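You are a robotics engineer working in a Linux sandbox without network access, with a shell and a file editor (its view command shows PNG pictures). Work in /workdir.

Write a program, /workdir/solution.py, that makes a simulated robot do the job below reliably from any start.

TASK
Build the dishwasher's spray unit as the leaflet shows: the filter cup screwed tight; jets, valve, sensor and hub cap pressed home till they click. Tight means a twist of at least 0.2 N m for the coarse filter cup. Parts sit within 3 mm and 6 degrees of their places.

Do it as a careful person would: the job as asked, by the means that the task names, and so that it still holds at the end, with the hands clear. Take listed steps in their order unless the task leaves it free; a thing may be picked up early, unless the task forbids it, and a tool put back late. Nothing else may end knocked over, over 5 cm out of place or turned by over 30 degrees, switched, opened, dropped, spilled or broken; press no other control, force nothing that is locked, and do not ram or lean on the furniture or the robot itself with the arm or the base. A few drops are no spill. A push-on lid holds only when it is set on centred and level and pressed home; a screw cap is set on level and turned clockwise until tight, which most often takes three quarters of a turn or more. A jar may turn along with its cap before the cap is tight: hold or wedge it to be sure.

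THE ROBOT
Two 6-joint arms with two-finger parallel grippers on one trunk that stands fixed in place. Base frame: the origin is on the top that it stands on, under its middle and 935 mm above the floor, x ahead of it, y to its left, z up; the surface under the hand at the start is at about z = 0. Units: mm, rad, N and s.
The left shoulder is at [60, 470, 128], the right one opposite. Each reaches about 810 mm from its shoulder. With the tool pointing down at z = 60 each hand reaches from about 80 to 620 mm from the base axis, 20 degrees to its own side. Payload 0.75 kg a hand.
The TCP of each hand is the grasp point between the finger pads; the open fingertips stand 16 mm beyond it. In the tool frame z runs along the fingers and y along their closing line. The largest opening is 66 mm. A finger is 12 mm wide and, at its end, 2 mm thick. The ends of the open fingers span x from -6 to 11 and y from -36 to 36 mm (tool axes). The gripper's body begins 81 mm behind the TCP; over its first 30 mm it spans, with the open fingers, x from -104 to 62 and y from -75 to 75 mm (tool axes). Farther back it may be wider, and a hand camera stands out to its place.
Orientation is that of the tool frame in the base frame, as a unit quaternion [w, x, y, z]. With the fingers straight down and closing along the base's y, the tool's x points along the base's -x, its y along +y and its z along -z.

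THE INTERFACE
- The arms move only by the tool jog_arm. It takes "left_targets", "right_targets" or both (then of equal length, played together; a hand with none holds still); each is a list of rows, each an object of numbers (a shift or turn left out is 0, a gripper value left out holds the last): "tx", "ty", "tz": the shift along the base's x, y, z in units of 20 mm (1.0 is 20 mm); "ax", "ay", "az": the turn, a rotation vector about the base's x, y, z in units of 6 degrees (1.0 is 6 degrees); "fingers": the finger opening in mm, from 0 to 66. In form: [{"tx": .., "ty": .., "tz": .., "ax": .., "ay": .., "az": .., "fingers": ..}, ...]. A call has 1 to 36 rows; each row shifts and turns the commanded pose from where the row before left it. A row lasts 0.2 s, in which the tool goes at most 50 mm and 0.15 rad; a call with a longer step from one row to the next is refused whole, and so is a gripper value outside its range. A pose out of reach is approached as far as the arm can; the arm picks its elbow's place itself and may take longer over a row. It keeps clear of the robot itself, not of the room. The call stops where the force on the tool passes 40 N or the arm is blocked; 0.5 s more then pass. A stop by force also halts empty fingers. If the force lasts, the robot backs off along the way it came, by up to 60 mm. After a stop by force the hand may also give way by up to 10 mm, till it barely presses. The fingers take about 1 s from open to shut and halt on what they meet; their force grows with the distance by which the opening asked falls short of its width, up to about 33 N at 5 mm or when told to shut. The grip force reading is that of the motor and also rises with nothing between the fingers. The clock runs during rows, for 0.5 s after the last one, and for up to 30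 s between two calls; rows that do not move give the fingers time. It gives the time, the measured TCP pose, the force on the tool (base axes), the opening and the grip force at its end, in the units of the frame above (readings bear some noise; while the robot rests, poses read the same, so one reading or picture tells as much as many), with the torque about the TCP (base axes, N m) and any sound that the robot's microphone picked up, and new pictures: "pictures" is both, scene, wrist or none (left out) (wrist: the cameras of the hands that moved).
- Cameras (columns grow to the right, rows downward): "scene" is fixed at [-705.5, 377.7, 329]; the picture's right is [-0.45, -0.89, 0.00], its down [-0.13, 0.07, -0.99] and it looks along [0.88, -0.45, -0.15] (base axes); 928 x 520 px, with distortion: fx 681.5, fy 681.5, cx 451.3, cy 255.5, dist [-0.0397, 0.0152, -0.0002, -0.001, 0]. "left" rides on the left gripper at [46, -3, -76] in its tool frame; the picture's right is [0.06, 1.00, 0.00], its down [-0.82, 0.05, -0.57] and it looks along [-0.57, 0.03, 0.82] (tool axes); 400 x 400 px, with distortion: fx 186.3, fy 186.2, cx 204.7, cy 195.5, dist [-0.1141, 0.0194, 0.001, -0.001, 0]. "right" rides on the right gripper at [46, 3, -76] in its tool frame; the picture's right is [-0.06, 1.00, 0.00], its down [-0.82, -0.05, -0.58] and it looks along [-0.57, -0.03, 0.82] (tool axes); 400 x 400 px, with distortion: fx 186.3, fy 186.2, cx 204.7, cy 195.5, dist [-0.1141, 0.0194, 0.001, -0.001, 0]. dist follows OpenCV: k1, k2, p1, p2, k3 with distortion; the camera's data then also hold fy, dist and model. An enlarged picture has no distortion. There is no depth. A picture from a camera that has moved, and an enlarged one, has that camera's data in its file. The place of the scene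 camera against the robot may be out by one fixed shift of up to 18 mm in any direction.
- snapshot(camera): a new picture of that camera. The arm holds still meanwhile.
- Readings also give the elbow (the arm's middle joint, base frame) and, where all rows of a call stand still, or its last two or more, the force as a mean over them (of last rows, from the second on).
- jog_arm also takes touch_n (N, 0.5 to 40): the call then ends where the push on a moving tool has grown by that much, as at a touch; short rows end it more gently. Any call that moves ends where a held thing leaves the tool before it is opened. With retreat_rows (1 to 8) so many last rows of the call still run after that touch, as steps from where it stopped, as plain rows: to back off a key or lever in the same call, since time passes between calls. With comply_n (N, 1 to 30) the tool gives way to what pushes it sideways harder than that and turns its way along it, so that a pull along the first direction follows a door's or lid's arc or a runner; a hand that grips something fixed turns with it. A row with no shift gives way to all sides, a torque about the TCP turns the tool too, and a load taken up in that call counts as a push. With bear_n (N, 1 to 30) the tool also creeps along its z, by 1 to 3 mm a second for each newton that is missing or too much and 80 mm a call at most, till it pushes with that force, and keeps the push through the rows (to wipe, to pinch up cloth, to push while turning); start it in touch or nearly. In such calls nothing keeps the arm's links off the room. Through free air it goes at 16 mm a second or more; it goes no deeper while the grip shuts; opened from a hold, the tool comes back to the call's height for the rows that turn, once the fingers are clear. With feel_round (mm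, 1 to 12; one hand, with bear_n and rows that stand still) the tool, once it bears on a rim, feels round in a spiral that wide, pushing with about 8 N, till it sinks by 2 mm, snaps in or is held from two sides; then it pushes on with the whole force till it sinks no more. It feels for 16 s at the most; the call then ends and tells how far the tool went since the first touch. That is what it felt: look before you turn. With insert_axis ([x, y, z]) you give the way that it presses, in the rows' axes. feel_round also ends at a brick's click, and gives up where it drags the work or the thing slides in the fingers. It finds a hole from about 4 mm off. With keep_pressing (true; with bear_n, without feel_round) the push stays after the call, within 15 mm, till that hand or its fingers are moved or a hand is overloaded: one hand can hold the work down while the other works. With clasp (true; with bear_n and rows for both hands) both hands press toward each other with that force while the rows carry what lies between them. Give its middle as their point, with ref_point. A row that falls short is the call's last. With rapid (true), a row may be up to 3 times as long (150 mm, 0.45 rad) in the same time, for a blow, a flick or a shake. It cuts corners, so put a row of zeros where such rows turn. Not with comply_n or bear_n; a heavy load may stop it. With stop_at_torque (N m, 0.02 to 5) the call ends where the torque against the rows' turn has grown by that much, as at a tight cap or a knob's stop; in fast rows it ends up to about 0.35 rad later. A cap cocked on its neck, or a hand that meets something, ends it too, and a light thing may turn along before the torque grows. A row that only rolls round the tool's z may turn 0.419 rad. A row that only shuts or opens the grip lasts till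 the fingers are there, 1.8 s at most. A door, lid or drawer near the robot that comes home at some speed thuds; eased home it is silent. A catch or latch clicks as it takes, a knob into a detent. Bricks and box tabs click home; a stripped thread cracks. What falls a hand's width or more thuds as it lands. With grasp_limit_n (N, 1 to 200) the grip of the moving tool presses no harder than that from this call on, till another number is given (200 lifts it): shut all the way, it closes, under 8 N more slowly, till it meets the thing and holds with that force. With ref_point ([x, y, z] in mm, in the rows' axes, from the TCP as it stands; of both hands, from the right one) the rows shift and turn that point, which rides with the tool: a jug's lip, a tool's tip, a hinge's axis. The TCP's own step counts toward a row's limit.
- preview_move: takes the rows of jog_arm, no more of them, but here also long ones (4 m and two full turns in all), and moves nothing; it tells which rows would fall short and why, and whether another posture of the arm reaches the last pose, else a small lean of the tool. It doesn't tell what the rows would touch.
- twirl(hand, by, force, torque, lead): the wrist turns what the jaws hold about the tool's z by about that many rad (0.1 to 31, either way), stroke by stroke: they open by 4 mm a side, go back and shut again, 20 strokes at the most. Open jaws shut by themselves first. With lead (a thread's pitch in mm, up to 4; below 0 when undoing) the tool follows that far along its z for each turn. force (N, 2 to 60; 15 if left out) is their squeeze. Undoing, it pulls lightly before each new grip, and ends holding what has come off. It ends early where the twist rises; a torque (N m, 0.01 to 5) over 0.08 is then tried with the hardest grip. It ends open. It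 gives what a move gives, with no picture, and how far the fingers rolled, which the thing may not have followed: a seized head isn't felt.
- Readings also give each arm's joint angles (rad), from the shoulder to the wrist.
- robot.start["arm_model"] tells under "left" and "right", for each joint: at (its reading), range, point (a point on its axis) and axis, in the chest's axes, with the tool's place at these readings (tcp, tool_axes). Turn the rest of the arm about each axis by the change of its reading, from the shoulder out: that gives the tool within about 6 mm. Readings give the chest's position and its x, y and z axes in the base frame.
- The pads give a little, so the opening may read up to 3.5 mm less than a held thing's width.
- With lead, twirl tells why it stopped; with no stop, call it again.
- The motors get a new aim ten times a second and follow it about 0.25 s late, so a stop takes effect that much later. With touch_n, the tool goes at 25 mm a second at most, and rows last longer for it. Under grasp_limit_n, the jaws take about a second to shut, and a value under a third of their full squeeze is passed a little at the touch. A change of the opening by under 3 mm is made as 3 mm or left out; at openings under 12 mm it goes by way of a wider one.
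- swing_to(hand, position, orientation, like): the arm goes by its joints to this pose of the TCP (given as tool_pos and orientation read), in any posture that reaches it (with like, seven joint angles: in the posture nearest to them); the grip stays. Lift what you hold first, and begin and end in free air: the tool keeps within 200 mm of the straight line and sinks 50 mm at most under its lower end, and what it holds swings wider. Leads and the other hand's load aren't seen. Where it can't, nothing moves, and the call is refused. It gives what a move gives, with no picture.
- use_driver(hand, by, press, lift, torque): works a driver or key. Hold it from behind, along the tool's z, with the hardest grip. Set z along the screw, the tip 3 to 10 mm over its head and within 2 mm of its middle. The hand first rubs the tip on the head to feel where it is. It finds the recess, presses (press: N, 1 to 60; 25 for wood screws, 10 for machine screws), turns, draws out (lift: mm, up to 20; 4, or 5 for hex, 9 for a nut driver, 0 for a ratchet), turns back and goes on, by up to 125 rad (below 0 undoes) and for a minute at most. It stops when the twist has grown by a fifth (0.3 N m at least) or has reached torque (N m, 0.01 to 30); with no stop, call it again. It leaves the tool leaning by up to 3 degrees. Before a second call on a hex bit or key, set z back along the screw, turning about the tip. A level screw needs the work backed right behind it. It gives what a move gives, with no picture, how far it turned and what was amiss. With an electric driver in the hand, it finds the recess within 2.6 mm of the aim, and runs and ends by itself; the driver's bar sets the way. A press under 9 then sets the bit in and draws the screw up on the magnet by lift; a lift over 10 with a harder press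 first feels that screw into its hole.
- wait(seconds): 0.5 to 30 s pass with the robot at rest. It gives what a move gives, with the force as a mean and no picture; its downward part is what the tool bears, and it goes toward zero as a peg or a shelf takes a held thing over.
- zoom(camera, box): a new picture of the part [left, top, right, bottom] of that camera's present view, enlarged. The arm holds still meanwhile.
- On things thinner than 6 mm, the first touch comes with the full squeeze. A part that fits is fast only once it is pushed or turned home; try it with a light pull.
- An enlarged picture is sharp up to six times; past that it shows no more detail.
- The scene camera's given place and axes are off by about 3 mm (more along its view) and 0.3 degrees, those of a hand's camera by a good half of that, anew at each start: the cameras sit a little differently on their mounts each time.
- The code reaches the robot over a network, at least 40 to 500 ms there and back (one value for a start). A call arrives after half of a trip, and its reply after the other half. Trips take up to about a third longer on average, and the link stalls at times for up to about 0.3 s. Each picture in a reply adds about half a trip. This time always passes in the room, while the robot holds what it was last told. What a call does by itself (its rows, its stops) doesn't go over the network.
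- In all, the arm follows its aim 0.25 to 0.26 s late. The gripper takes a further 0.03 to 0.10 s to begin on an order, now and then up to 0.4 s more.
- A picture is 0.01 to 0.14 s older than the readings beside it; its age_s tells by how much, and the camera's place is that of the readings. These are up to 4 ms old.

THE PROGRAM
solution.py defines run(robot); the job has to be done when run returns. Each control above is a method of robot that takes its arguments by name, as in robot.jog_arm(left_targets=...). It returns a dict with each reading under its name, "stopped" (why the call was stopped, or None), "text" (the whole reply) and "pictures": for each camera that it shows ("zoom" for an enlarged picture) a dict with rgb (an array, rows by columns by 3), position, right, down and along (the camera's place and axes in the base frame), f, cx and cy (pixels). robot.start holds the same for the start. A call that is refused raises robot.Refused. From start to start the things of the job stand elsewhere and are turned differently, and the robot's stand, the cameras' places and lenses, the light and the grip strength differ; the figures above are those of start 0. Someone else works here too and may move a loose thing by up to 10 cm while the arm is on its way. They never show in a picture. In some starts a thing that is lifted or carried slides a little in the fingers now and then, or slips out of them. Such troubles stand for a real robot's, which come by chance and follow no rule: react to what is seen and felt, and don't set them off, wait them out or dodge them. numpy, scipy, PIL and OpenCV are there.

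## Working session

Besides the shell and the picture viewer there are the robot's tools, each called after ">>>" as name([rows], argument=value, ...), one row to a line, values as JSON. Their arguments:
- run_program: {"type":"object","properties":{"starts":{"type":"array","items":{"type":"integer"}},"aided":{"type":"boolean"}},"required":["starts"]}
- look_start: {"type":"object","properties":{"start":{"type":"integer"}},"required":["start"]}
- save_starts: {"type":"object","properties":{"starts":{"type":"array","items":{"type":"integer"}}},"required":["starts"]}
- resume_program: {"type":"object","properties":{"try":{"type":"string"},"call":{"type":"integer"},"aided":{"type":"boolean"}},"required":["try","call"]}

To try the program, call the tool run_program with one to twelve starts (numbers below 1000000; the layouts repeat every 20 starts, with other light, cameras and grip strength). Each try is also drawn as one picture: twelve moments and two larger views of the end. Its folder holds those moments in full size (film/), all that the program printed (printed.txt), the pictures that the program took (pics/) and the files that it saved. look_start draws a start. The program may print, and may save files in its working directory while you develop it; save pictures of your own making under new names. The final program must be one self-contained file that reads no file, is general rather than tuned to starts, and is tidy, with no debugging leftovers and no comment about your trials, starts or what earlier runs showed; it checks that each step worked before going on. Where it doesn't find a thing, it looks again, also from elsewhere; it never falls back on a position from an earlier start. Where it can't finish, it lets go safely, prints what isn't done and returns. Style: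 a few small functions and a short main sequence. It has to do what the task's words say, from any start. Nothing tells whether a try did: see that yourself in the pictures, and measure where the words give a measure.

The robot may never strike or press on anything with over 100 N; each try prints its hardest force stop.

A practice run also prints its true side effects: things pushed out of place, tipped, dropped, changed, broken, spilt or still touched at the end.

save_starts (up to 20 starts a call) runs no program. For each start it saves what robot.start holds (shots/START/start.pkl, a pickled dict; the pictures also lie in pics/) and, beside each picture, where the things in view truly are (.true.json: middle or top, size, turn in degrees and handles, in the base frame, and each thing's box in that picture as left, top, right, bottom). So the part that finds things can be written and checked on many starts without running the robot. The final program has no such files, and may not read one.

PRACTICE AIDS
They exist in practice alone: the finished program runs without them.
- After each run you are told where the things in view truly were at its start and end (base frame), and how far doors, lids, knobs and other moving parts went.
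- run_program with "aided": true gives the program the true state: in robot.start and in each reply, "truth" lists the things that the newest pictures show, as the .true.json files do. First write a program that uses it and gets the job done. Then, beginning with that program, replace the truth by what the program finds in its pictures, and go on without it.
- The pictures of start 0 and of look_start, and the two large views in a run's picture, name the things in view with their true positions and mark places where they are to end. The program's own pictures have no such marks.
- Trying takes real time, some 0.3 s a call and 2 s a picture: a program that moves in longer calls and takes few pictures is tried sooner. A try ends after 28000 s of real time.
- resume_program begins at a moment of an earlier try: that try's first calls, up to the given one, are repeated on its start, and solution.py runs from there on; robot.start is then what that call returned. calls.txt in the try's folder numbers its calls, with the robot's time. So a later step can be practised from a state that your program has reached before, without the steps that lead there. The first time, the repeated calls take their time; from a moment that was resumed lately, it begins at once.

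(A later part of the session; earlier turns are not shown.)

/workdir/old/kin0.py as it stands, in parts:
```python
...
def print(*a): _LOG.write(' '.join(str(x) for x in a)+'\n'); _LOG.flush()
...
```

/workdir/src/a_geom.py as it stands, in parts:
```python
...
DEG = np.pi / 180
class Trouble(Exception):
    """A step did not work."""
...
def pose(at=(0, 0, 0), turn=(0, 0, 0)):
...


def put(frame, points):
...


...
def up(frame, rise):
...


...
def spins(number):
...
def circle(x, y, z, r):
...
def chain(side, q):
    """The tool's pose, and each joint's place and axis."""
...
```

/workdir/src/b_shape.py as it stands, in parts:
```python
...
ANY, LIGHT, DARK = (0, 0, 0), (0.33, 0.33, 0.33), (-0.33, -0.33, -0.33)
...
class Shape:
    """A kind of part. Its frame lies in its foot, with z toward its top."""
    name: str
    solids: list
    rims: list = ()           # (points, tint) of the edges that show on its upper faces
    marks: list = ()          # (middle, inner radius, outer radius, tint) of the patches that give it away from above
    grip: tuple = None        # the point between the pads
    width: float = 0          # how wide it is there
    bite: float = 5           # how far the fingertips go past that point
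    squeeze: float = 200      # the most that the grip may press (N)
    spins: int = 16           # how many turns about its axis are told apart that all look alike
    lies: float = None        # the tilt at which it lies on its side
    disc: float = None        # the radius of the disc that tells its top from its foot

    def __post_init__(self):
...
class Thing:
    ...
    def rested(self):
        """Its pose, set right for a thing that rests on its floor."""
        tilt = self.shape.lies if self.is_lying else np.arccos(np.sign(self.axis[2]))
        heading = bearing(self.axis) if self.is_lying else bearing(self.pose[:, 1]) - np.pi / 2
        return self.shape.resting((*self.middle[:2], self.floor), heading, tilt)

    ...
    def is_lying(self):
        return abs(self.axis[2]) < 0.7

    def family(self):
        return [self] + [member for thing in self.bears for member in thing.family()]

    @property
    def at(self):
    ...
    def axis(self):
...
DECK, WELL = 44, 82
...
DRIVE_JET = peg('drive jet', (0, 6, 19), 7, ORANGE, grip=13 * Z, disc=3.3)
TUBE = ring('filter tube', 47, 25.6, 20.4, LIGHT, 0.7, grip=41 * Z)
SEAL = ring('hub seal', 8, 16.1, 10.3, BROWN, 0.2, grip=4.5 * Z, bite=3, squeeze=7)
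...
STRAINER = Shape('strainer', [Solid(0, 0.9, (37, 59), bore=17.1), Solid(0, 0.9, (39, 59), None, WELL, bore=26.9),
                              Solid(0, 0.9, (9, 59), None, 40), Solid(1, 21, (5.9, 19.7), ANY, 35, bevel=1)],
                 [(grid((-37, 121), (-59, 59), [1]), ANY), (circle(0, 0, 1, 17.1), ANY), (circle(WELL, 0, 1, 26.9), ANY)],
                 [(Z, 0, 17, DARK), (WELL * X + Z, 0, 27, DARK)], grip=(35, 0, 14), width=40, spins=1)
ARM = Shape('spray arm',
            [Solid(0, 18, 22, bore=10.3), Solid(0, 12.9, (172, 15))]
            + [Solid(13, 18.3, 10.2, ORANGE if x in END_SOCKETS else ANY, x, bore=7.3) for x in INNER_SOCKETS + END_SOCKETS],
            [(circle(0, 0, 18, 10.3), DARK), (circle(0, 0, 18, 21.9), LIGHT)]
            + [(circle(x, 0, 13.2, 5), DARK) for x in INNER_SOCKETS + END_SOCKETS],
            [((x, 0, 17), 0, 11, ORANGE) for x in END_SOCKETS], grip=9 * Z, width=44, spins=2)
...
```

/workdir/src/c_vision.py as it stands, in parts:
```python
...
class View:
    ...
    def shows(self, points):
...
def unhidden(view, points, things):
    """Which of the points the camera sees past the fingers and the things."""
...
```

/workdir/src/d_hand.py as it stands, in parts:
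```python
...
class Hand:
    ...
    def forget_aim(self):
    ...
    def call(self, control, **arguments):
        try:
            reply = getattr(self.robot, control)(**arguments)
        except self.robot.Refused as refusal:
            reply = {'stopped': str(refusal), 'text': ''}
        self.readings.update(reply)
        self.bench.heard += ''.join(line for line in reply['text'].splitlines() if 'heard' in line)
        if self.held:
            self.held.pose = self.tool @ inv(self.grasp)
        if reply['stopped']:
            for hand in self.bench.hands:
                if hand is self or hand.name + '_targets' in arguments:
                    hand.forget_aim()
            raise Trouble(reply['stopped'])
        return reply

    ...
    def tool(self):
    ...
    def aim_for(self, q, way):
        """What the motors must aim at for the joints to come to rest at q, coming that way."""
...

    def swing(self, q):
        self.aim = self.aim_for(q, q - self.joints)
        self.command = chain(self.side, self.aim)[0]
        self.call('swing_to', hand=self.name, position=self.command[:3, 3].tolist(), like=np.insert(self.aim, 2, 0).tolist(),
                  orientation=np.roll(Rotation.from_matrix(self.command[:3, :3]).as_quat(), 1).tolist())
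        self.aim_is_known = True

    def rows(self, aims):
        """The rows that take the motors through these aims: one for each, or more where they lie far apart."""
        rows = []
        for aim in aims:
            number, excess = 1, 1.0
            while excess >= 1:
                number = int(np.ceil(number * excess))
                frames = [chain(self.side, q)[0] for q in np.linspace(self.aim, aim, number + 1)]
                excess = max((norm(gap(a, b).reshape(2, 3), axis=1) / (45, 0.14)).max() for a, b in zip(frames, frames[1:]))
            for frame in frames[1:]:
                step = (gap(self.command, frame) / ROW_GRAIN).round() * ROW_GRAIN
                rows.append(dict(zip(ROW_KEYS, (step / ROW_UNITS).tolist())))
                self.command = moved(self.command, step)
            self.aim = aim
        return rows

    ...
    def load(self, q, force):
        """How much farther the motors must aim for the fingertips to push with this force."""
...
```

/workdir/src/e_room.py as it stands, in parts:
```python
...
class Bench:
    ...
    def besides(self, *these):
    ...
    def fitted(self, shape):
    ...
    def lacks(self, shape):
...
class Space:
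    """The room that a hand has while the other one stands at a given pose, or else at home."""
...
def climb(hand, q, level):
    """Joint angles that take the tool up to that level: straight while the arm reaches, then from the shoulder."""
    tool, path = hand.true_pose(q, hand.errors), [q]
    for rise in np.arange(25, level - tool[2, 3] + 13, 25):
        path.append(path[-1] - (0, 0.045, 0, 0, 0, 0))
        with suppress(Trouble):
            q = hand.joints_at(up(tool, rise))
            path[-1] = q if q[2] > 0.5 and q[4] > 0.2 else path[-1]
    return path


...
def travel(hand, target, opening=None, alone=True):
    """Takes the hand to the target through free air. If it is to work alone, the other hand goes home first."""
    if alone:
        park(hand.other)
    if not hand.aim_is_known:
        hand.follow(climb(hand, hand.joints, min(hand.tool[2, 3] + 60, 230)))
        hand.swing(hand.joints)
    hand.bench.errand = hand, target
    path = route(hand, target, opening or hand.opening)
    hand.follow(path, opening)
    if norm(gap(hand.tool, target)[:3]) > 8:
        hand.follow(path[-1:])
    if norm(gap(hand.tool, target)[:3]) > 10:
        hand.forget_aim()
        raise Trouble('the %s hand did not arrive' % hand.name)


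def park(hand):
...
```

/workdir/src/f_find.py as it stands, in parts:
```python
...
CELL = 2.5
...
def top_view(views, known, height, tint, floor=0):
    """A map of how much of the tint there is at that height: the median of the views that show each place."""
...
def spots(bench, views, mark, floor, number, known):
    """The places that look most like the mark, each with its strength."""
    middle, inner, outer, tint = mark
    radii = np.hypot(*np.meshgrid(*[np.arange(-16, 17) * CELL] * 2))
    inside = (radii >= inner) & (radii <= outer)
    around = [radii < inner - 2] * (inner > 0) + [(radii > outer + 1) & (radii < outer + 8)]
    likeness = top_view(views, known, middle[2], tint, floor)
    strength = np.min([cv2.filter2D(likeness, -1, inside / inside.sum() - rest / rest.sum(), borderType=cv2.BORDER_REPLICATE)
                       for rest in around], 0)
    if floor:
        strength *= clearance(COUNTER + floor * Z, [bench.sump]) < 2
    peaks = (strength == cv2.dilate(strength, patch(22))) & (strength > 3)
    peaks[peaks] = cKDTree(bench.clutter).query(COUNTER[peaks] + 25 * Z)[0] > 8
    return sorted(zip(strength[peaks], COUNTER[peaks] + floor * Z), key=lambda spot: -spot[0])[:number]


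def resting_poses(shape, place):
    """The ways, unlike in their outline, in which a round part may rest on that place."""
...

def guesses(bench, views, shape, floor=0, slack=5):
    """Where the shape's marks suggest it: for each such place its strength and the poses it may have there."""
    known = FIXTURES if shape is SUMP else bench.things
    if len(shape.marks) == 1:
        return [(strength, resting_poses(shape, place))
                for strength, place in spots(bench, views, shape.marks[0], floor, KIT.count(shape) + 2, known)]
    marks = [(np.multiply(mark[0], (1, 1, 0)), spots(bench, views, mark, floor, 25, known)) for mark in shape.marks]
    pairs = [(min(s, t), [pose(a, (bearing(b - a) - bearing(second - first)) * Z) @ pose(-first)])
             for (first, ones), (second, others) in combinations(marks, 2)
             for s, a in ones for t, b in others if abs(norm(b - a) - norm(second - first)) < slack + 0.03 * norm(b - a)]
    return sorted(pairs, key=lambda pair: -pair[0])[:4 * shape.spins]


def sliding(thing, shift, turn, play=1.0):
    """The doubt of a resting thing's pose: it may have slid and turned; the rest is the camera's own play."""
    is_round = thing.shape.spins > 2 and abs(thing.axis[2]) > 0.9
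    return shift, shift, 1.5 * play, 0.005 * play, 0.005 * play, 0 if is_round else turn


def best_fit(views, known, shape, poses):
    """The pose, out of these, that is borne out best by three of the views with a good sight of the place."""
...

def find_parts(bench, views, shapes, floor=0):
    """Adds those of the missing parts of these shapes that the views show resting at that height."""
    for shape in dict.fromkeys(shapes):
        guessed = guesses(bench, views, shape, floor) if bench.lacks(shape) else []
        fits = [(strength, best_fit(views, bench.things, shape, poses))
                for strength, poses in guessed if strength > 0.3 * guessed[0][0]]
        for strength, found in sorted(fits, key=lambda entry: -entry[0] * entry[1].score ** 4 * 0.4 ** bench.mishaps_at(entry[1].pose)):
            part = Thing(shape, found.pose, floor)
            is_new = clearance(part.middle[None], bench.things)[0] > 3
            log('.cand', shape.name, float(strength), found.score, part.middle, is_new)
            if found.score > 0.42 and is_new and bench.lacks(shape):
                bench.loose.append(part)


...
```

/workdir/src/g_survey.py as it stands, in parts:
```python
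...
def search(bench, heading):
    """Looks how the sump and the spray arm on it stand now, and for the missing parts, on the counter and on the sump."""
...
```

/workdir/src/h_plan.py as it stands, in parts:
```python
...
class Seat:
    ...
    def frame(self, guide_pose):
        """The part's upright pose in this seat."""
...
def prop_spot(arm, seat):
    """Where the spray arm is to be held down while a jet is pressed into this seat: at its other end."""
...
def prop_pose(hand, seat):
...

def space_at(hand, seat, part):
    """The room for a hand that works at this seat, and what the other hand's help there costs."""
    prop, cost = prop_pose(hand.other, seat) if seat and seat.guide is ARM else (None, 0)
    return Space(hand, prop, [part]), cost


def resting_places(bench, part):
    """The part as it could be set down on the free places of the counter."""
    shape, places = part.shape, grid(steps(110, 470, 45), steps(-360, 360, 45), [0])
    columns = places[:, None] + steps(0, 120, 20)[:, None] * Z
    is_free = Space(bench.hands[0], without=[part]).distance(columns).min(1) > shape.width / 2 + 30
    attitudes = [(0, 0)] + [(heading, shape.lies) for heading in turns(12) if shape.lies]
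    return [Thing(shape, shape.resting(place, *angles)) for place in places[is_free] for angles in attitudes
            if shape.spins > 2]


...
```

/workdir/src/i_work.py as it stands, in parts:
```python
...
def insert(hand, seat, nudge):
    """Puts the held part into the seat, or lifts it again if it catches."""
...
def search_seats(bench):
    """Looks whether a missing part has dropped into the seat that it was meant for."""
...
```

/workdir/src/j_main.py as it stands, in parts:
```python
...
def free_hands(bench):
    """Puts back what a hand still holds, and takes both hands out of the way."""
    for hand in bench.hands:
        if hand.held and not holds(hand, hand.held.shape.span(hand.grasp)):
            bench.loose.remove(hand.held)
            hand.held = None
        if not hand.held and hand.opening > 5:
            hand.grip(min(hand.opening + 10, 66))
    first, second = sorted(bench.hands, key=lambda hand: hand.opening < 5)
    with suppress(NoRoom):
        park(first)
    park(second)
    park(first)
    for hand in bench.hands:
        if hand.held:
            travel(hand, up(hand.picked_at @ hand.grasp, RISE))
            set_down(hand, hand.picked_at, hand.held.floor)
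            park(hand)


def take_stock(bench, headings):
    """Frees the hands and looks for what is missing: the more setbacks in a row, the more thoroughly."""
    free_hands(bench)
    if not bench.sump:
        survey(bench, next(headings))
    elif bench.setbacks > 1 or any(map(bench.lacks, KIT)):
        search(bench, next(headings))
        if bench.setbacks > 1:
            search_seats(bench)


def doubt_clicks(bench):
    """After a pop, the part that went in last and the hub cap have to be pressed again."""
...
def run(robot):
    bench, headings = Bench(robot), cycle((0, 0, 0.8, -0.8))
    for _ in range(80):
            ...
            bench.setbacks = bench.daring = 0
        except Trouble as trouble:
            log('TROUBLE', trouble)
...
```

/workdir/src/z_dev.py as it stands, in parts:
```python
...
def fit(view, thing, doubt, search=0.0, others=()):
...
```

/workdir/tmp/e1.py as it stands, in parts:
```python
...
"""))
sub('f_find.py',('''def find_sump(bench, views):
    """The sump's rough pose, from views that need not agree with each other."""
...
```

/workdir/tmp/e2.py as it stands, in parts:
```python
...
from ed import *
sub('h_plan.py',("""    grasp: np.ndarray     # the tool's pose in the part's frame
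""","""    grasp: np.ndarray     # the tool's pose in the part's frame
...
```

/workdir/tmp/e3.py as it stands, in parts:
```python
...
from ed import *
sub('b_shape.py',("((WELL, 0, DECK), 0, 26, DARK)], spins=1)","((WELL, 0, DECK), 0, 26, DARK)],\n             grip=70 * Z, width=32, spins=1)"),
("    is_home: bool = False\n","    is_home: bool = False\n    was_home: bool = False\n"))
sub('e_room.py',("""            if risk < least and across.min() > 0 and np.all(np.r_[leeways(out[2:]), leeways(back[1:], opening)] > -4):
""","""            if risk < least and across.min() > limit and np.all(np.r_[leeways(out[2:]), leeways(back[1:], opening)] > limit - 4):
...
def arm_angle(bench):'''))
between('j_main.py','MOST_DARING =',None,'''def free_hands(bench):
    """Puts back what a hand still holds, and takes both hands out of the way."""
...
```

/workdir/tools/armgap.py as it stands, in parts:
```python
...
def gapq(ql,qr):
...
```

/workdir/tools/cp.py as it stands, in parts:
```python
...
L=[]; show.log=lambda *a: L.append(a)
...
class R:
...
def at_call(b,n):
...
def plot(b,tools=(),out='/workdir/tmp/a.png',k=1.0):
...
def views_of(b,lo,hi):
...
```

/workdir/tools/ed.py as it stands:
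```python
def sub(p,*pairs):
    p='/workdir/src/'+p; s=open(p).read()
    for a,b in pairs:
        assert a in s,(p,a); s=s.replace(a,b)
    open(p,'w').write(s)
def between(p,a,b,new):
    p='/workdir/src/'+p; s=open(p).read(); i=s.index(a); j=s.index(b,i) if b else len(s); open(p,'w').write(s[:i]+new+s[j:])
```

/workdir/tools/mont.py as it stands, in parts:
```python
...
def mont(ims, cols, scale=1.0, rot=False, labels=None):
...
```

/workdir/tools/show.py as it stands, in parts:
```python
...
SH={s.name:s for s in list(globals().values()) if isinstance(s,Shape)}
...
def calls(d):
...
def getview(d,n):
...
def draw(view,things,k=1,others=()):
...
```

```bash
cd /workdir && python3 - <<'E'
import sys,json,re,os; sys.path.insert(0,'/workdir/tools')
from armgap import *
b=load('031_start62',679)
for n in (693,694,695,696,697,698,699,700):
    at_call(b,n); print(n,calls(b.d)[n-1][0],[(h.tool[:3,3].round(),h.tool[:3,2].round(1)) for h in b.hands],gapq(*(h.joints for h in b.hands)))
at_call(b,696); plot(b,[(h,h.tool) for h in b.hands],k=.6)
E
./rg 031_start62 696 790 'push|lower|above|see |in hand|disc|grip|close' 120 | head -20
```

```text
693 jog_arm [(array([290., 399., 231.]), array([ 0., -0., -1.])), (array([374.,  13., 128.]), array([ 0.5,  0.2, -0.8]))] (np.float64(391.03673311221337), 'hh')
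694 jog_arm [(array([179., -44., 200.]), array([ 0.5, -0.4, -0.8])), (array([374.,  14., 129.]), array([ 0.5,  0.2, -0.8]))] (np.float64(114.9765921149164), 'hf')
695 jog_arm [(array([185., -69., 196.]), array([ 0.5, -0.4, -0.8])), (array([374.,  14., 129.]), array([ 0.5,  0.2, -0.8]))] (np.float64(108.15617962450804), 'hf')
696 jog_arm [(array([189., -70., 193.]), array([ 0.5, -0.4, -0.8])), (array([374.,  14., 129.]), array([ 0.5,  0.2, -0.8]))] (np.float64(106.89922133211907), 'hf')
697 jog_arm [(array([189., -71., 193.]), array([ 0.5, -0.4, -0.8])), (array([374.,  14., 129.]), array([ 0.5,  0.2, -0.8]))] (np.float64(107.08113971196367), 'hf')
698 swing_to [(array([189., -71., 193.]), array([ 0.5, -0.4, -0.8])), (array([374.,  14., 129.]), array([ 0.5,  0.2, -0.8]))] (np.float64(107.07314742003193), 'hf')
699 jog_arm [(array([290., 399., 231.]), array([-0., -0., -1.])), (array([374.,  14., 130.]), array([ 0.5,  0.2, -0.8]))] (np.float64(389.9581842175344), 'hh')
700 jog_arm [(array([290., 399., 231.]), array([-0., -0., -1.])), (array([374.,  14., 130.]), array([ 0.5,  0.2, -0.8]))] (np.float64(390.228784799706), 'hh')
696 TROUBLE the left hand did not arrive
704 set down [1.3 -0.4 0.6 -0.1 -0.3 -0.1]
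740 sump again [-2.5 -3 0 0 0 -1 ]
740 arm again 0.52 [-3 1.4 -0.5 0 0 -0.5]
740 found 4 []
740 === step cpu 190
740 plan wash jet 11.77 (354,326,172) > L90 > (155,135,-59) > R52 > seat85
745 at grasp [-0.1 -0.2 0 0 0 -0.2]
748 plan wash jet 11.04 L90 > (155,135,-59) > R52 > seat85
753 set down [0 0.5 -0.5 -0.1 0 0 ]
755 plan wash jet 3.81 (155,135,-59) > R52 > seat85
761 at grasp [0 0 0.9 0 0 -0.1]
764 plan wash jet 2.51 R52 > seat85
773 prop left [-1 1.3 -1.6 0.3 0.1 -0.1]
785 * jog_arm heard: snap
789 FITTED wash jet True 0.61 99 [-0.4 -0.2 -0.3 -0.9 1.3 0.1] guide 0.72 61 [-0.9 -1 -0.4]
790 === step cpu 216
790 plan wash jet 11.34 (276,362,0) > L90 > (155,135,-59) > R52 > seat50
```

View /workdir/tmp/a.png

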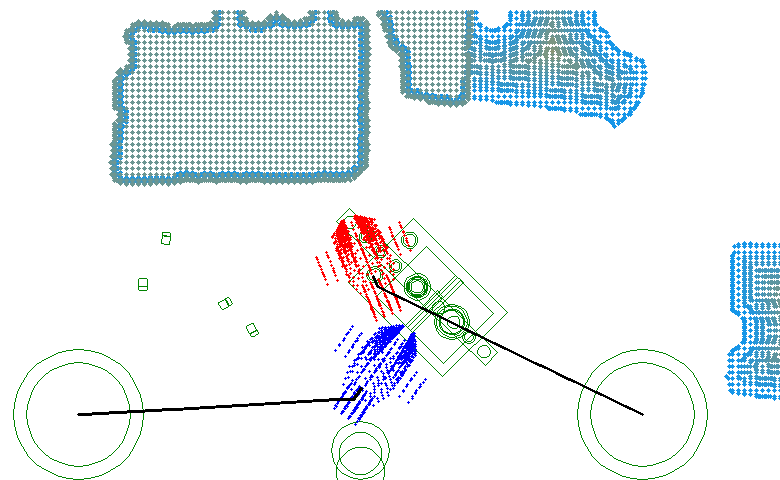

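```bash
cd /workdir && grep -h REFUSED runs/0[23]*/log.txt | cut -c13-100 | sort | uniq -c; python3 - <<'E'
import sys; sys.path.insert(0,'tools')
from ed import *
between('h_plan.py','def space_at(','def resting_places(','''def space_at(hand, seat, part):
    """The room for a hand that works at this seat, and what the other hand's help costs: more where the arms cross."""
    if not seat or seat.guide is not ARM:
        return Space(hand, without=[part]), 0
    arm, (prop, cost) = hand.bench.fitted(ARM), prop_pose(hand.other, seat)
    crossing = hand.side * (put(arm.pose, seat.at) - put(arm.pose, prop_spot(arm, seat)))[1]
    return Space(hand, prop, [part]), cost + max(crossing - 40, 0) / 10


''')
sub('d_hand.py',
('''        try:
            reply = getattr(self.robot, control)(**arguments)
        except self.robot.Refused as refusal:
            reply = {'stopped': str(refusal), 'text': ''}
''','''        reply = getattr(self.robot, control)(**arguments)
'''))
between('d_hand.py','    def swing(','    def rows(','''    def renew_aim(self):
        """Makes sure of what the motors aim at. The robot refuses that while the arm stands very close to the other one."""
        aim = self.aim_for(self.joints, 0)
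        command = chain(self.side, aim)[0]
        with suppress(self.robot.Refused):
            self.call('swing_to', hand=self.name, position=command[:3, 3].tolist(), like=np.insert(aim, 2, 0).tolist(),
                      orientation=np.roll(Rotation.from_matrix(command[:3, :3]).as_quat(), 1).tolist())
            self.aim, self.command, self.aim_is_known = aim, command, True

''')
sub('e_room.py',('        hand.swing(hand.joints)\n','        hand.renew_aim()\n'),
('''        hand.forget_aim()
        raise Trouble('the %s hand did not arrive''','''        hand.aim_is_known = False
        raise Trouble('the %s hand did not arrive'''))
sub('j_main.py',('''    with suppress(NoRoom):
        park(first)''','''    with suppress(Trouble):
        park(first)'''),('except Trouble as trouble:','except (Trouble, robot.Refused) as trouble:'),
('''        search(bench, next(headings))
        if bench.setbacks > 1:
            search_seats(bench)
''','''        if bench.setbacks > 1:
            with suppress(Trouble):
                search_seats(bench)
        search(bench, next(headings))
'''))
E
grep -n "def space_at" -A12 src/h_plan.py | tail -5; grep -n "def renew_aim" -A11 src/d_hand.py | tail -4
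python3 - <<'E'
import glob,re,collections,numpy as np
S=collections.defaultdict(list); N=collections.defaultdict(list)
cnt={'wash jet':6,'drive jet':2}
for d in glob.glob('runs/028*')+glob.glob('runs/03[016]*'):
    seen=collections.Counter()
    for l in open(d+'/log.txt'):
        if '=== step' in l: break
        m=re.search(r'\.cand ([a-z ]+) ([\d.]+) ([\d.]+) .* True',l)
        if m:
            ok=float(m[3])>.42 and seen[m[1]]<cnt.get(m[1],1); seen[m[1]]+=ok; (S if ok else N)[m[1]].append(float(m[3]))
for k in S: print(k,sorted(S[k])[:6],np.median(S[k]),'| false',sorted(N[k])[-4:])
E
```

```text
100-
101-def resting_places(bench, part):
102-    """The part as it could be set down on the free places of the counter."""
103-    shape, places = part.shape, grid(steps(110, 470, 45), steps(-360, 360, 45), [0])
104-    columns = places[:, None] + steps(0, 120, 20)[:, None] * Z
113-
114-    def rows(self, aims):
115-        """The rows that take the motors through these aims: one for each, or more where they lie far apart."""
116-        rows = []
spray arm [0.6, 0.62, 0.62, 0.64, 0.65, 0.65] 0.7 | false [0.38, 0.38, 0.38, 0.39]
strainer [0.88, 0.88, 0.88, 0.88, 0.88, 0.89] 0.93 | false [0.66, 0.66, 0.66, 0.66]
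filter cup [0.54, 0.59, 0.6, 0.61, 0.61, 0.61] 0.72 | false [0.13, 0.16, 0.24, 0.26]
filter tube [0.63, 0.64, 0.66, 0.66, 0.67, 0.67] 0.73 | false [0.45, 0.46, 0.47, 0.51]
thrust ring [0.67, 0.69, 0.69, 0.69, 0.71, 0.71] 0.78 | false []
bearing ring [0.62, 0.66, 0.67, 0.68, 0.69, 0.69] 0.795 | false [0.24, 0.55]
hub cap [0.6, 0.61, 0.61, 0.64, 0.66, 0.66] 0.76 | false [0.47, 0.47, 0.5, 0.61]
hub seal [0.74, 0.76, 0.77, 0.77, 0.78, 0.78] 0.835 | false [0.4, 0.4, 0.4, 0.41]
valve [0.92, 0.93, 0.94, 0.94, 0.94, 0.94] 0.98 | false [0.59, 0.6, 0.6, 0.61]
sensor [0.6, 0.78, 0.79, 0.79, 0.81, 0.81] 0.91 | false []
drive jet [0.66, 0.68, 0.69, 0.69, 0.7, 0.71] 0.81 | false [0.36, 0.37, 0.37, 0.38]
wash jet [0.61, 0.62, 0.62, 0.64, 0.64, 0.66] 0.81 | false []
```

```bash
cd /workdir && python3 - <<'E'
import sys; sys.path.insert(0,'tools')
from ed import *
sub('b_shape.py',
('''        tilt = self.shape.lies if self.is_lying else''','''        if self.leans:
            return up(self.pose, self.floor - put(self.pose, self.shape.corners)[:, 2].min())
        tilt = self.shape.lies if self.is_lying else'''),
('''        return abs(self.axis[2]) < 0.7
''','''        return abs(self.axis[2]) < 0.7

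    @property
    def leans(self):
        return not self.shape.lies and abs(self.axis[2]) < 0.99
'''))
sub('f_find.py',
('''def guesses(''','''def leaning_poses(shape, frame):
    """The ways in which a flat part may lean on something, if from above it looks about like this."""
    middle = Thing(shape, frame).middle
    return [Thing(shape, pose(middle, tilt * way) @ pose(-middle) @ frame).rested()
            for way in spins(8)[:, :3, 0] for tilt in (0.3, 0.7) if not shape.lies]


def guesses('''),
('''    is_round = thing.shape.spins > 2 and abs(thing.axis[2]) > 0.9
''','''    if thing.leans:
        return shift, shift, shift, turn, turn, turn
    is_round = thing.shape.spins > 2 and abs(thing.axis[2]) > 0.9
'''))
E
cat > tools/lean.py <<'E'
import sys; sys.path.insert(0,'/workdir/tools')
from cp import *
ims=[];lab=[]
for run,ns in (('036_start64',(410,528,567,645)),('036_start78',(555,593,631,669))):
    for n in ns:
        b=load(run,n); v=getview(b.d,n); name,P=v.w['fits'][0][:2]; sh=SH[name]; others=[t for t in b.things if t.shape is not sh]; t=time.time()
        F=best_fit([v],others,sh,leaning_poses(sh,P)); T=Thing(sh,F.pose); G=fit(v,T,sliding(T,3,.1),0,others); U=Thing(sh,G.pose)
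        print(run,n,'%.2f %.2f'%(F.score,G.score),U.middle,U.axis,'low %.1f'%put(G.pose,sh.corners)[:,2].min(),'%.1fs'%(time.time()-t)); ims.append(draw(v,[U],.7,others)); lab.append(str(n))
cv2.imwrite('/workdir/tmp/a.png',mont(ims,4,labels=lab))
E
python3 tools/lean.py
```

```text
036_start64 410 0.80 0.79 [ 346.24 -290.34   11.11] [-0.02  0.34  0.94] low 0.5 1.9s
036_start64 528 0.80 0.80 [ 346.44 -290.68   11.29] [-0.02  0.34  0.94] low 0.7 1.8s
036_start64 567 0.17 0.17 [ 722.45 -522.53   17.22] [ 0.57 -0.53  0.63] low 0.4 1.1s
036_start64 645 0.80 0.79 [ 346.53 -290.75   11.18] [-0.02  0.34  0.94] low 0.5 1.8s
036_start78 555 0.84 0.84 [ 345.92 -256.32   12.09] [-0.5   0.43  0.76] low -0.4 1.8s
036_start78 593 0.88 0.88 [ 346.38 -256.31   12.28] [-0.5   0.43  0.75] low -0.2 1.8s
036_start78 631 0.84 0.85 [ 346.05 -256.28   12.14] [-0.5   0.43  0.76] low -0.4 1.8s
036_start78 669 0.85 0.85 [ 346.12 -256.31   12.32] [-0.5   0.43  0.75] low -0.2 1.7s
```

View /workdir/tmp/a.png

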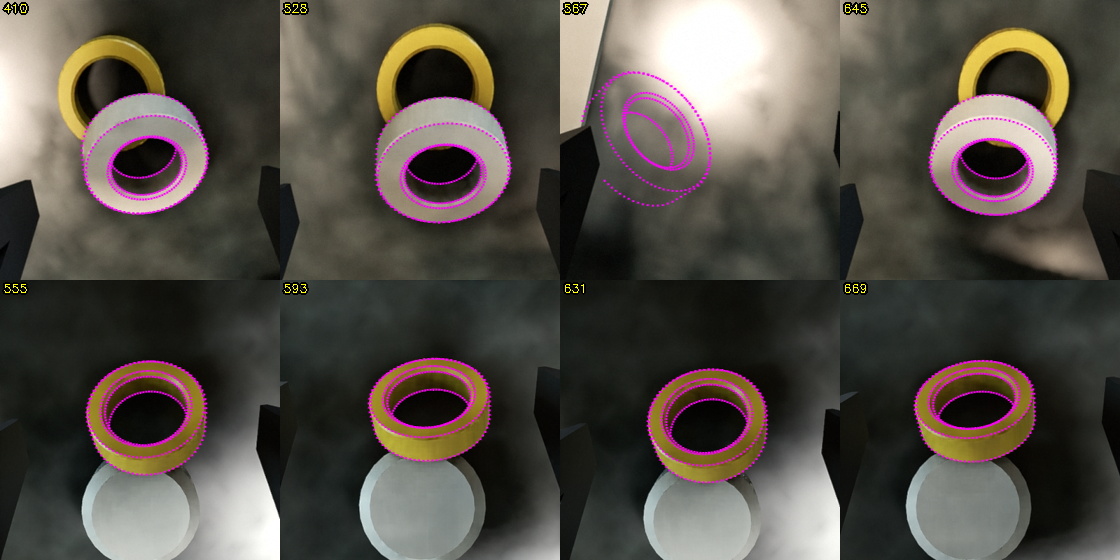

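```bash
cd /workdir && cat > tools/lean2.py <<'E'
import sys; sys.path.insert(0,'/workdir/tools')
from cp import *
ims=[];lab=[]
for run,sh,rs in (('036_start72',STRAINER,((221,258),(259,294),(295,330),(331,366))),('036_start75',STRAINER,((292,329),(330,365),(368,403),(406,441)))):
    for lo,hi in rs:
        b=load(run,hi); b.loose=[t for t in b.loose if t.shape is not sh]; V=views_of(b,lo,hi); t=time.time(); R=[]
        for h in (0,22,45):
            for s,P in guesses(b,V,sh,h*1.0,slack=12) if h==0 else [(s,P) for s,P in guesses(b,V,Shape(sh.name,sh.solids,sh.rims,[(m[0]+h*Z,*m[1:]) for m in sh.marks],spins=1),0,12)]:
                F=best_fit(V,b.things,sh,leaning_poses(sh,P[0])); R.append((F.score,h,s,F))
        R.sort(key=lambda r:-r[0]); T=Thing(sh,R[0][3].pose)
        print(run,hi,T.middle,T.axis,' '.join('%.2f/%d/%d'%r[:3] for r in R[:7]),'%.0fs'%(time.time()-t))
        v=max(V,key=lambda v:unhidden(v,T.points,b.things).mean()**2/norm(T.middle-v.eye)); ims.append(draw(v,[T],.7,b.things)); lab.append(str(hi))
cv2.imwrite('/workdir/tmp/a.png',mont(ims,4,labels=lab))
E
timeout 570 python3 tools/lean2.py
```

```text
036_start72 258 [ 534.74 -318.8    49.07] [0.42 0.39 0.82] 0.44/45/36 0.43/0/35 0.43/0/41 0.42/0/39 0.36/45/38 0.31/22/36 0.27/22/36 18sTraceback (most recent call last):
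  File "/workdir/tools/lean2.py", line 12, in <module>
    v=max(V,key=lambda v:unhidden(v,T.points,b.things).mean()**2/norm(T.middle-v.eye)); ims.append(draw(v,[T],.7,b.things)); lab.append(str(hi))
                                                                                                   ~~~~^^^^^^^^^^^^^^^^^^^
  File "/workdir/tools/show.py", line 16, in draw
    im=cv2.resize(np.ascontiguousarray(view.raw[...,::-1]),None,fx=k,fy=k,interpolation=cv2.INTER_CUBIC)
                                       ^^^^^^^^
AttributeError: 'View' object has no attribute 'raw'
```

View /workdir/tmp/a.png

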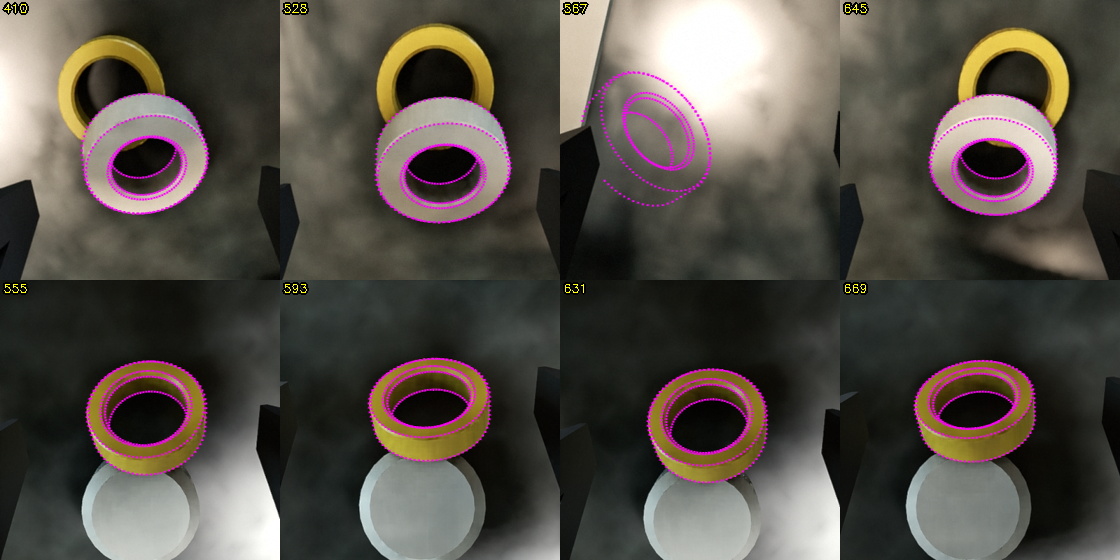

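```bash
cd /workdir && sed -i 's/view.raw\[/view.source[0]["rgb"][/' tools/show.py && python3 - <<'E'
import sys; sys.path.insert(0,'/workdir/tools')
from cp import *
ims=[];lab=[]
for run,sh,(lo,hi),p in (('036_start72',STRAINER,(221,258),(350,-320,40)),('036_start75',STRAINER,(292,329),(334,-239,36)),('036_start67',TUBE,(138,175),(310,-290,26))):
    b=load(run,hi); b.loose=[t for t in b.loose if t.shape is not sh]; V=views_of(b,lo,hi)
    m=top_view(V,b.things,35,LIGHT)[::-1,::-1][:,212:]; ims.append(cv2.resize(cv2.cvtColor(np.uint8(np.clip(m,0,255)),cv2.COLOR_GRAY2BGR),(300,300))); lab.append(run)
    P=np.array(p)+circle(0,0,0,60); V.sort(key=lambda v:-v.shows(P).mean()**2/norm(v.eye-p))
    for v in V[:3]: ims.append(cv2.resize(v.source[0]['rgb'][...,::-1],(300,300),interpolation=cv2.INTER_AREA)); lab.append('')
cv2.imwrite('/workdir/tmp/a.png',mont(ims,4,labels=lab))
E
```

```text
(no output)
```

View /workdir/tmp/a.png

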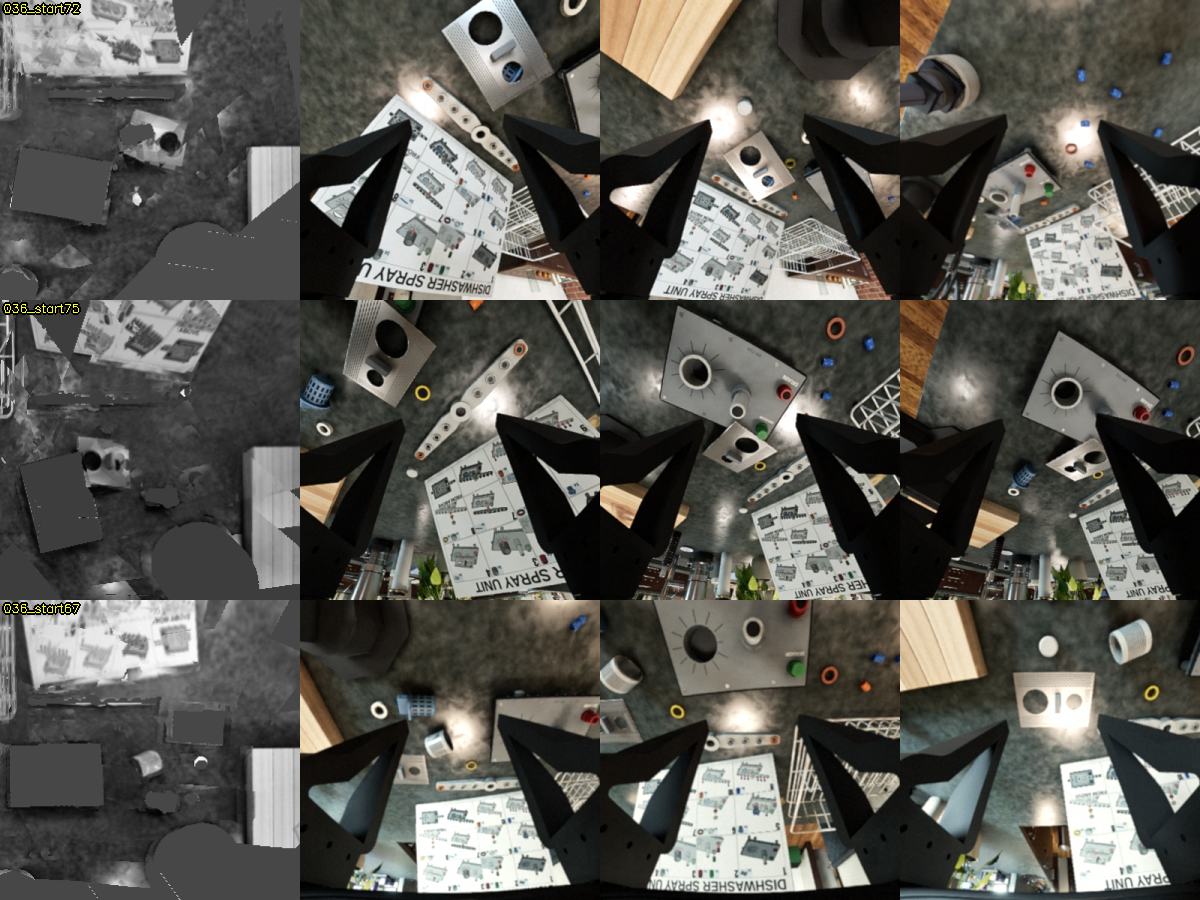

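```bash
cd /workdir && python3 - <<'E'
import sys; sys.path.insert(0,'tools')
from ed import *
sub('b_shape.py',
("""    grip: tuple = None ""","""    blot: tuple = None        # such a patch that it shows however it has fallen
    grip: tuple = None """),
("LIGHT, 0.7, grip=41 * Z)","LIGHT, 0.7, blot=(30 * Z, 0, 30, LIGHT), grip=41 * Z, lies=90 * DEG)"),
("(WELL * X + Z, 0, 27, DARK)], grip=(35, 0, 14)","(WELL * X + Z, 0, 27, DARK)], ((42, 0, 35), 0, 70, LIGHT),\n                 grip=(35, 0, 14)"))
sub('f_find.py',
("[np.arange(-16, 17) * CELL] * 2","[np.arange(-32, 33) * CELL] * 2"),
('''def sliding(''','''def stray_guesses(bench, views, shape, floor):
    """The same for a part that has fallen, and may have toppled or lean on another one."""
    if not shape.blot:
        return [(strength, poses + leaning_poses(shape, poses[0])) for strength, poses in guesses(bench, views, shape, floor)]
    offset = pose(np.multiply(shape.blot[0], (-1, -1, 0)))
    return [(strength, resting_poses(shape, place) if shape.lies else
             [frame for level in pose(place) @ spins(20) @ offset for frame in leaning_poses(shape, level)])
            for strength, place in spots(bench, views, shape.blot, floor, 3, bench.things)]


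def sliding('''),
("def find_parts(bench, views, shapes, floor=0):","def find_parts(bench, views, shapes, floor=0, suggest=guesses):"),
("guessed = guesses(bench, views, shape, floor) if","guessed = suggest(bench, views, shape, floor) if"),
("found.score > 0.42 and is_new","found.score > (0.42 if shape.disc else 0.5) and is_new"))
E
cat > tools/lean2.py <<'E'
import sys; sys.path.insert(0,'/workdir/tools')
from cp import *
ims=[];lab=[]
C={'72':(STRAINER,((221,258),(259,294),(295,330),(331,366))),'75':(STRAINER,((292,329),(330,365),(368,403),(406,441))),'67':(TUBE,((138,175),(176,211),(214,249),(254,289))),'71':(ARM,((462,498),(517,552),(572,607),(626,661)))}
for r in sys.argv[1:]:
    run='036_start'+r; sh,rs=C[r]
    for lo,hi in rs:
        b=load(run,hi); b.loose=[t for t in b.loose if t.shape is not sh]; V=views_of(b,lo,hi); t=time.time(); L.clear()
        find_parts(b,V,[sh],0,stray_guesses); print(run,hi,['%.0f %.2f %s %d'%(l[2],l[3],l[4].round(),l[5]) for l in L[:4]],'%.0fs'%(time.time()-t))
        if b.lacks(sh): continue
        T=b.loose[-1]; print('   ',T.axis,'low %.1f'%put(T.pose,sh.corners)[:,2].min())
        v=max(V,key=lambda v:unhidden(v,T.points,b.besides(T)).mean()**2/norm(T.middle-v.eye)); ims.append(draw(v,[T],.7,b.besides(T))); lab.append(str(hi))
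cv2.imwrite('/workdir/tmp/a%s.png'%r,mont(ims,4,labels=lab))
E
(timeout 570 python3 tools/lean2.py 72 67 > tmp/l1.txt 2>&1 & timeout 570 python3 tools/lean2.py 71 75 > tmp/l2.txt 2>&1; wait); cat tmp/l1.txt tmp/l2.txt
```

```text
036_start72 258 ['34 0.93 [ 387. -318.   57.] 1', '24 0.93 [ 387. -317.   56.] 1', '42 0.58 [ 376. -381.   33.] 1'] 73s
    [-0.21 -0.32  0.93] low -3.8
036_start72 294 ['35 0.92 [ 388. -319.   58.] 1', '50 0.53 [  60. -710.   24.] 1', '41 0.38 [  7. 209.  57.] 1'] 56s
    [-0.18 -0.3   0.93] low 0.9
036_start72 330 ['37 0.62 [ 525. -344.   93.] 1', '31 0.32 [  55. -326.   94.] 1', '33 0.30 [ 37. 209.  31.] 1'] 56s
    [ 0.53 -0.07  0.84] low 15.7
036_start72 366 ['37 0.59 [ 551. -324.   46.] 1', '37 0.29 [ 38. 210.  32.] 1', '37 0.27 [ 52. 270.  44.] 1'] 54s
    [0.59 0.11 0.8 ] low 0.2
036_start67 175 ['89 0.87 [ 322. -339.   26.] 1', '43 0.60 [ 599. -354.   26.] 1', '59 0.17 [ 37. 246.  26.] 1'] 4s
    [ 0.36 -0.93  0.  ] low 0.1
036_start67 211 ['72 0.85 [ 320. -340.   26.] 1', '36 0.33 [ 246. -324.   26.] 1', '66 0.23 [ 231. -630.   26.] 1'] 4s
    [-0.39  0.92 -0.  ] low 0.1
036_start67 249 ['85 0.79 [ 321. -340.   26.] 1', '39 0.40 [-13. 231.  26.] 1', '51 0.23 [  31. -634.   26.] 1'] 4s
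    [ 0.4  -0.92  0.  ] low 0.1
036_start67 289 ['86 0.87 [ 322. -339.   26.] 1', '41 0.31 [  46. -322.   26.] 1', '57 0.18 [ 35. 241.  26.] 1'] 3s
    [ 0.38 -0.93 -0.  ] low 0.1
036_start71 498 ['18 0.52 [ 525. -240.   18.] 1', '18 0.52 [ 525. -240.   17.] 0', '10 0.49 [460. 547.  12.] 1', '10 0.48 [458. 553.  13.] 1'] 27s
    [0.62 0.11 0.78] low -3.3
036_start71 552 ['10 0.55 [426. 534.   0.] 1', '13 0.47 [ 524. -243.   36.] 1', '10 0.49 [423. 534.   5.] 0', '11 0.48 [365. 544.  10.] 1'] 28s
    [-0.    0.57  0.82] low -19.8
036_start71 607 ['14 0.54 [ 537. -240.   35.] 1', '14 0.51 [ 527. -241.   11.] 1', '12 0.46 [350. 544.  16.] 1', '12 0.45 [348. 542.  19.] 1'] 27s
    [0.64 0.12 0.76] low -11.6
036_start71 661 ['14 0.61 [ 530. -243.   35.] 1', '14 0.55 [ 529. -243.   36.] 0', '12 0.51 [406. 540.  16.] 1', '11 0.52 [337. 544.  12.] 1'] 27s
    [0.63 0.03 0.77] low 12.4
036_start75 329 ['32 0.95 [ 326. -279.   26.] 1', '31 0.96 [ 326. -278.   26.] 1', '46 0.52 [  63. -704.   26.] 1'] 66s
    [ 0.08 -0.28  0.96] low 1.3
036_start75 365 ['31 0.91 [ 325. -279.   26.] 1', '36 0.58 [ 327. -213.   46.] 1', '28 0.31 [  50. -312.   91.] 1'] 79s
    [ 0.06 -0.28  0.96] low 1.5
036_start75 403 ['31 0.91 [ 335. -274.   24.] 1', '34 0.56 [ 327. -208.   48.] 1', '26 0.24 [ 34. 277.  87.] 1'] 75s
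    [ 0.07 -0.31  0.95] low -0.2
036_start75 441 ['30 0.94 [ 337. -276.   25.] 1', '32 0.55 [ 334. -208.   42.] 1', '22 0.32 [ 236. -332.   85.] 1'] 83s
    [ 0.07 -0.28  0.96] low 2.1
```

```bash
cd /workdir && python3 - <<'E'
import sys; sys.path.insert(0,'tools')
from ed import *
between('f_find.py','def leaning_poses(','def guesses(','''def leaning_poses(shape, frame):
    """The ways in which a flat part may lean on something or stand on edge, if from above it looks about like this."""
    middle = pose(shape.height / 2 * Z)
    return [Thing(shape, frame @ middle @ pose(turn=tilt * DEG * way) @ inv(middle), frame[2, 3]).rested()
            for way in spins(8)[:, :3, 0] for tilt in (17, 40, 90) if not shape.lies]


''')
sub('f_find.py',("found.score > (0.42 if shape.disc else 0.5) and","found.score > (0.42 if shape.disc else 0.65 if part.leans else 0.5) and"),("shape.blot, floor, 3,","shape.blot, floor, 5,"))
E
python3 tools/lean2.py 71 2>&1 | cut -c1-200 | tail; python3 - <<'E'
import sys; sys.path.insert(0,'/workdir/tools')
from cp import *
ims=[];lab=[]
for n in 516,703:
    b=load('036_start71',n); v=getview(b.d,n); name,P=v.w['fits'][0][:2]; sh=SH[name]; others=[t for t in b.things if t.shape is not sh]
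    P=Thing(sh,P).rested(); R=sorted((best_fit([v],others,sh,[f]) for f in leaning_poses(sh,P)),reverse=True)
    for F in R[:4]: U=Thing(sh,F.pose); print(n,'%.2f'%F.score,F.count,U.middle,U.axis)
    for F in R[:2]: ims.append(draw(v,[Thing(sh,F.pose)],.8,others)); lab.append(str(n))
cv2.imwrite('/workdir/tmp/a.png',mont(ims,4,labels=lab))
E
```

```text
036_start71 498 ['18 0.66 [ 528. -244.   19.] 1', '18 0.65 [ 528. -244.   19.] 0', '10 0.55 [503. 566.  25.] 1', '10 0.50 [515. 570.  20.] 1'] 28s
    [0.96 0.12 0.25] low -19.9
036_start71 552 ['13 0.72 [ 529. -241.   24.] 1', '13 0.70 [ 530. -245.   25.] 0', '10 0.60 [425. 533.   1.] 1', '11 0.56 [368. 539.   9.] 1'] 25s
    [0.97 0.16 0.17] low 0.9
036_start71 607 ['12 0.67 [339. 539.  14.] 1', '12 0.66 [384. 559.  13.] 1', '14 0.61 [ 533. -241.   12.] 1', '14 0.59 [ 533. -240.   12.] 1'] 25s
    [0.06 0.99 0.15] low -17.7
036_start71 661 ['14 0.71 [ 534. -245.   11.] 1', '11 0.66 [336. 538.  17.] 1', '14 0.61 [ 532. -247.   16.] 0', '12 0.54 [394. 532.  13.] 1'] 27s
    [0.94 0.2  0.29] low -39.5
516 0.85 0 [ 533.67 -239.47   22.25] [-0.99 -0.14  0.  ]
516 0.34 0 [ 537.12 -239.12   17.42] [0.97 0.14 0.19]
516 0.33 0 [ 533.56 -241.38  129.01] [-0.64 -0.77 -0.05]
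516 0.32 0 [ 537.4  -243.05  115.59] [ 0.06 -0.61  0.79]
703 0.82 0 [ 519.96 -243.23   19.73] [ 0.99  0.14 -0.07]
703 0.59 0 [ 535.2  -238.76   16.01] [-0.99 -0.16 -0.02]
703 0.32 0 [ 532.29 -241.77  165.19] [-0.18  0.97  0.17]
703 0.30 0 [ 529.97 -239.06  129.48] [ 0.69  0.72 -0.09]
```

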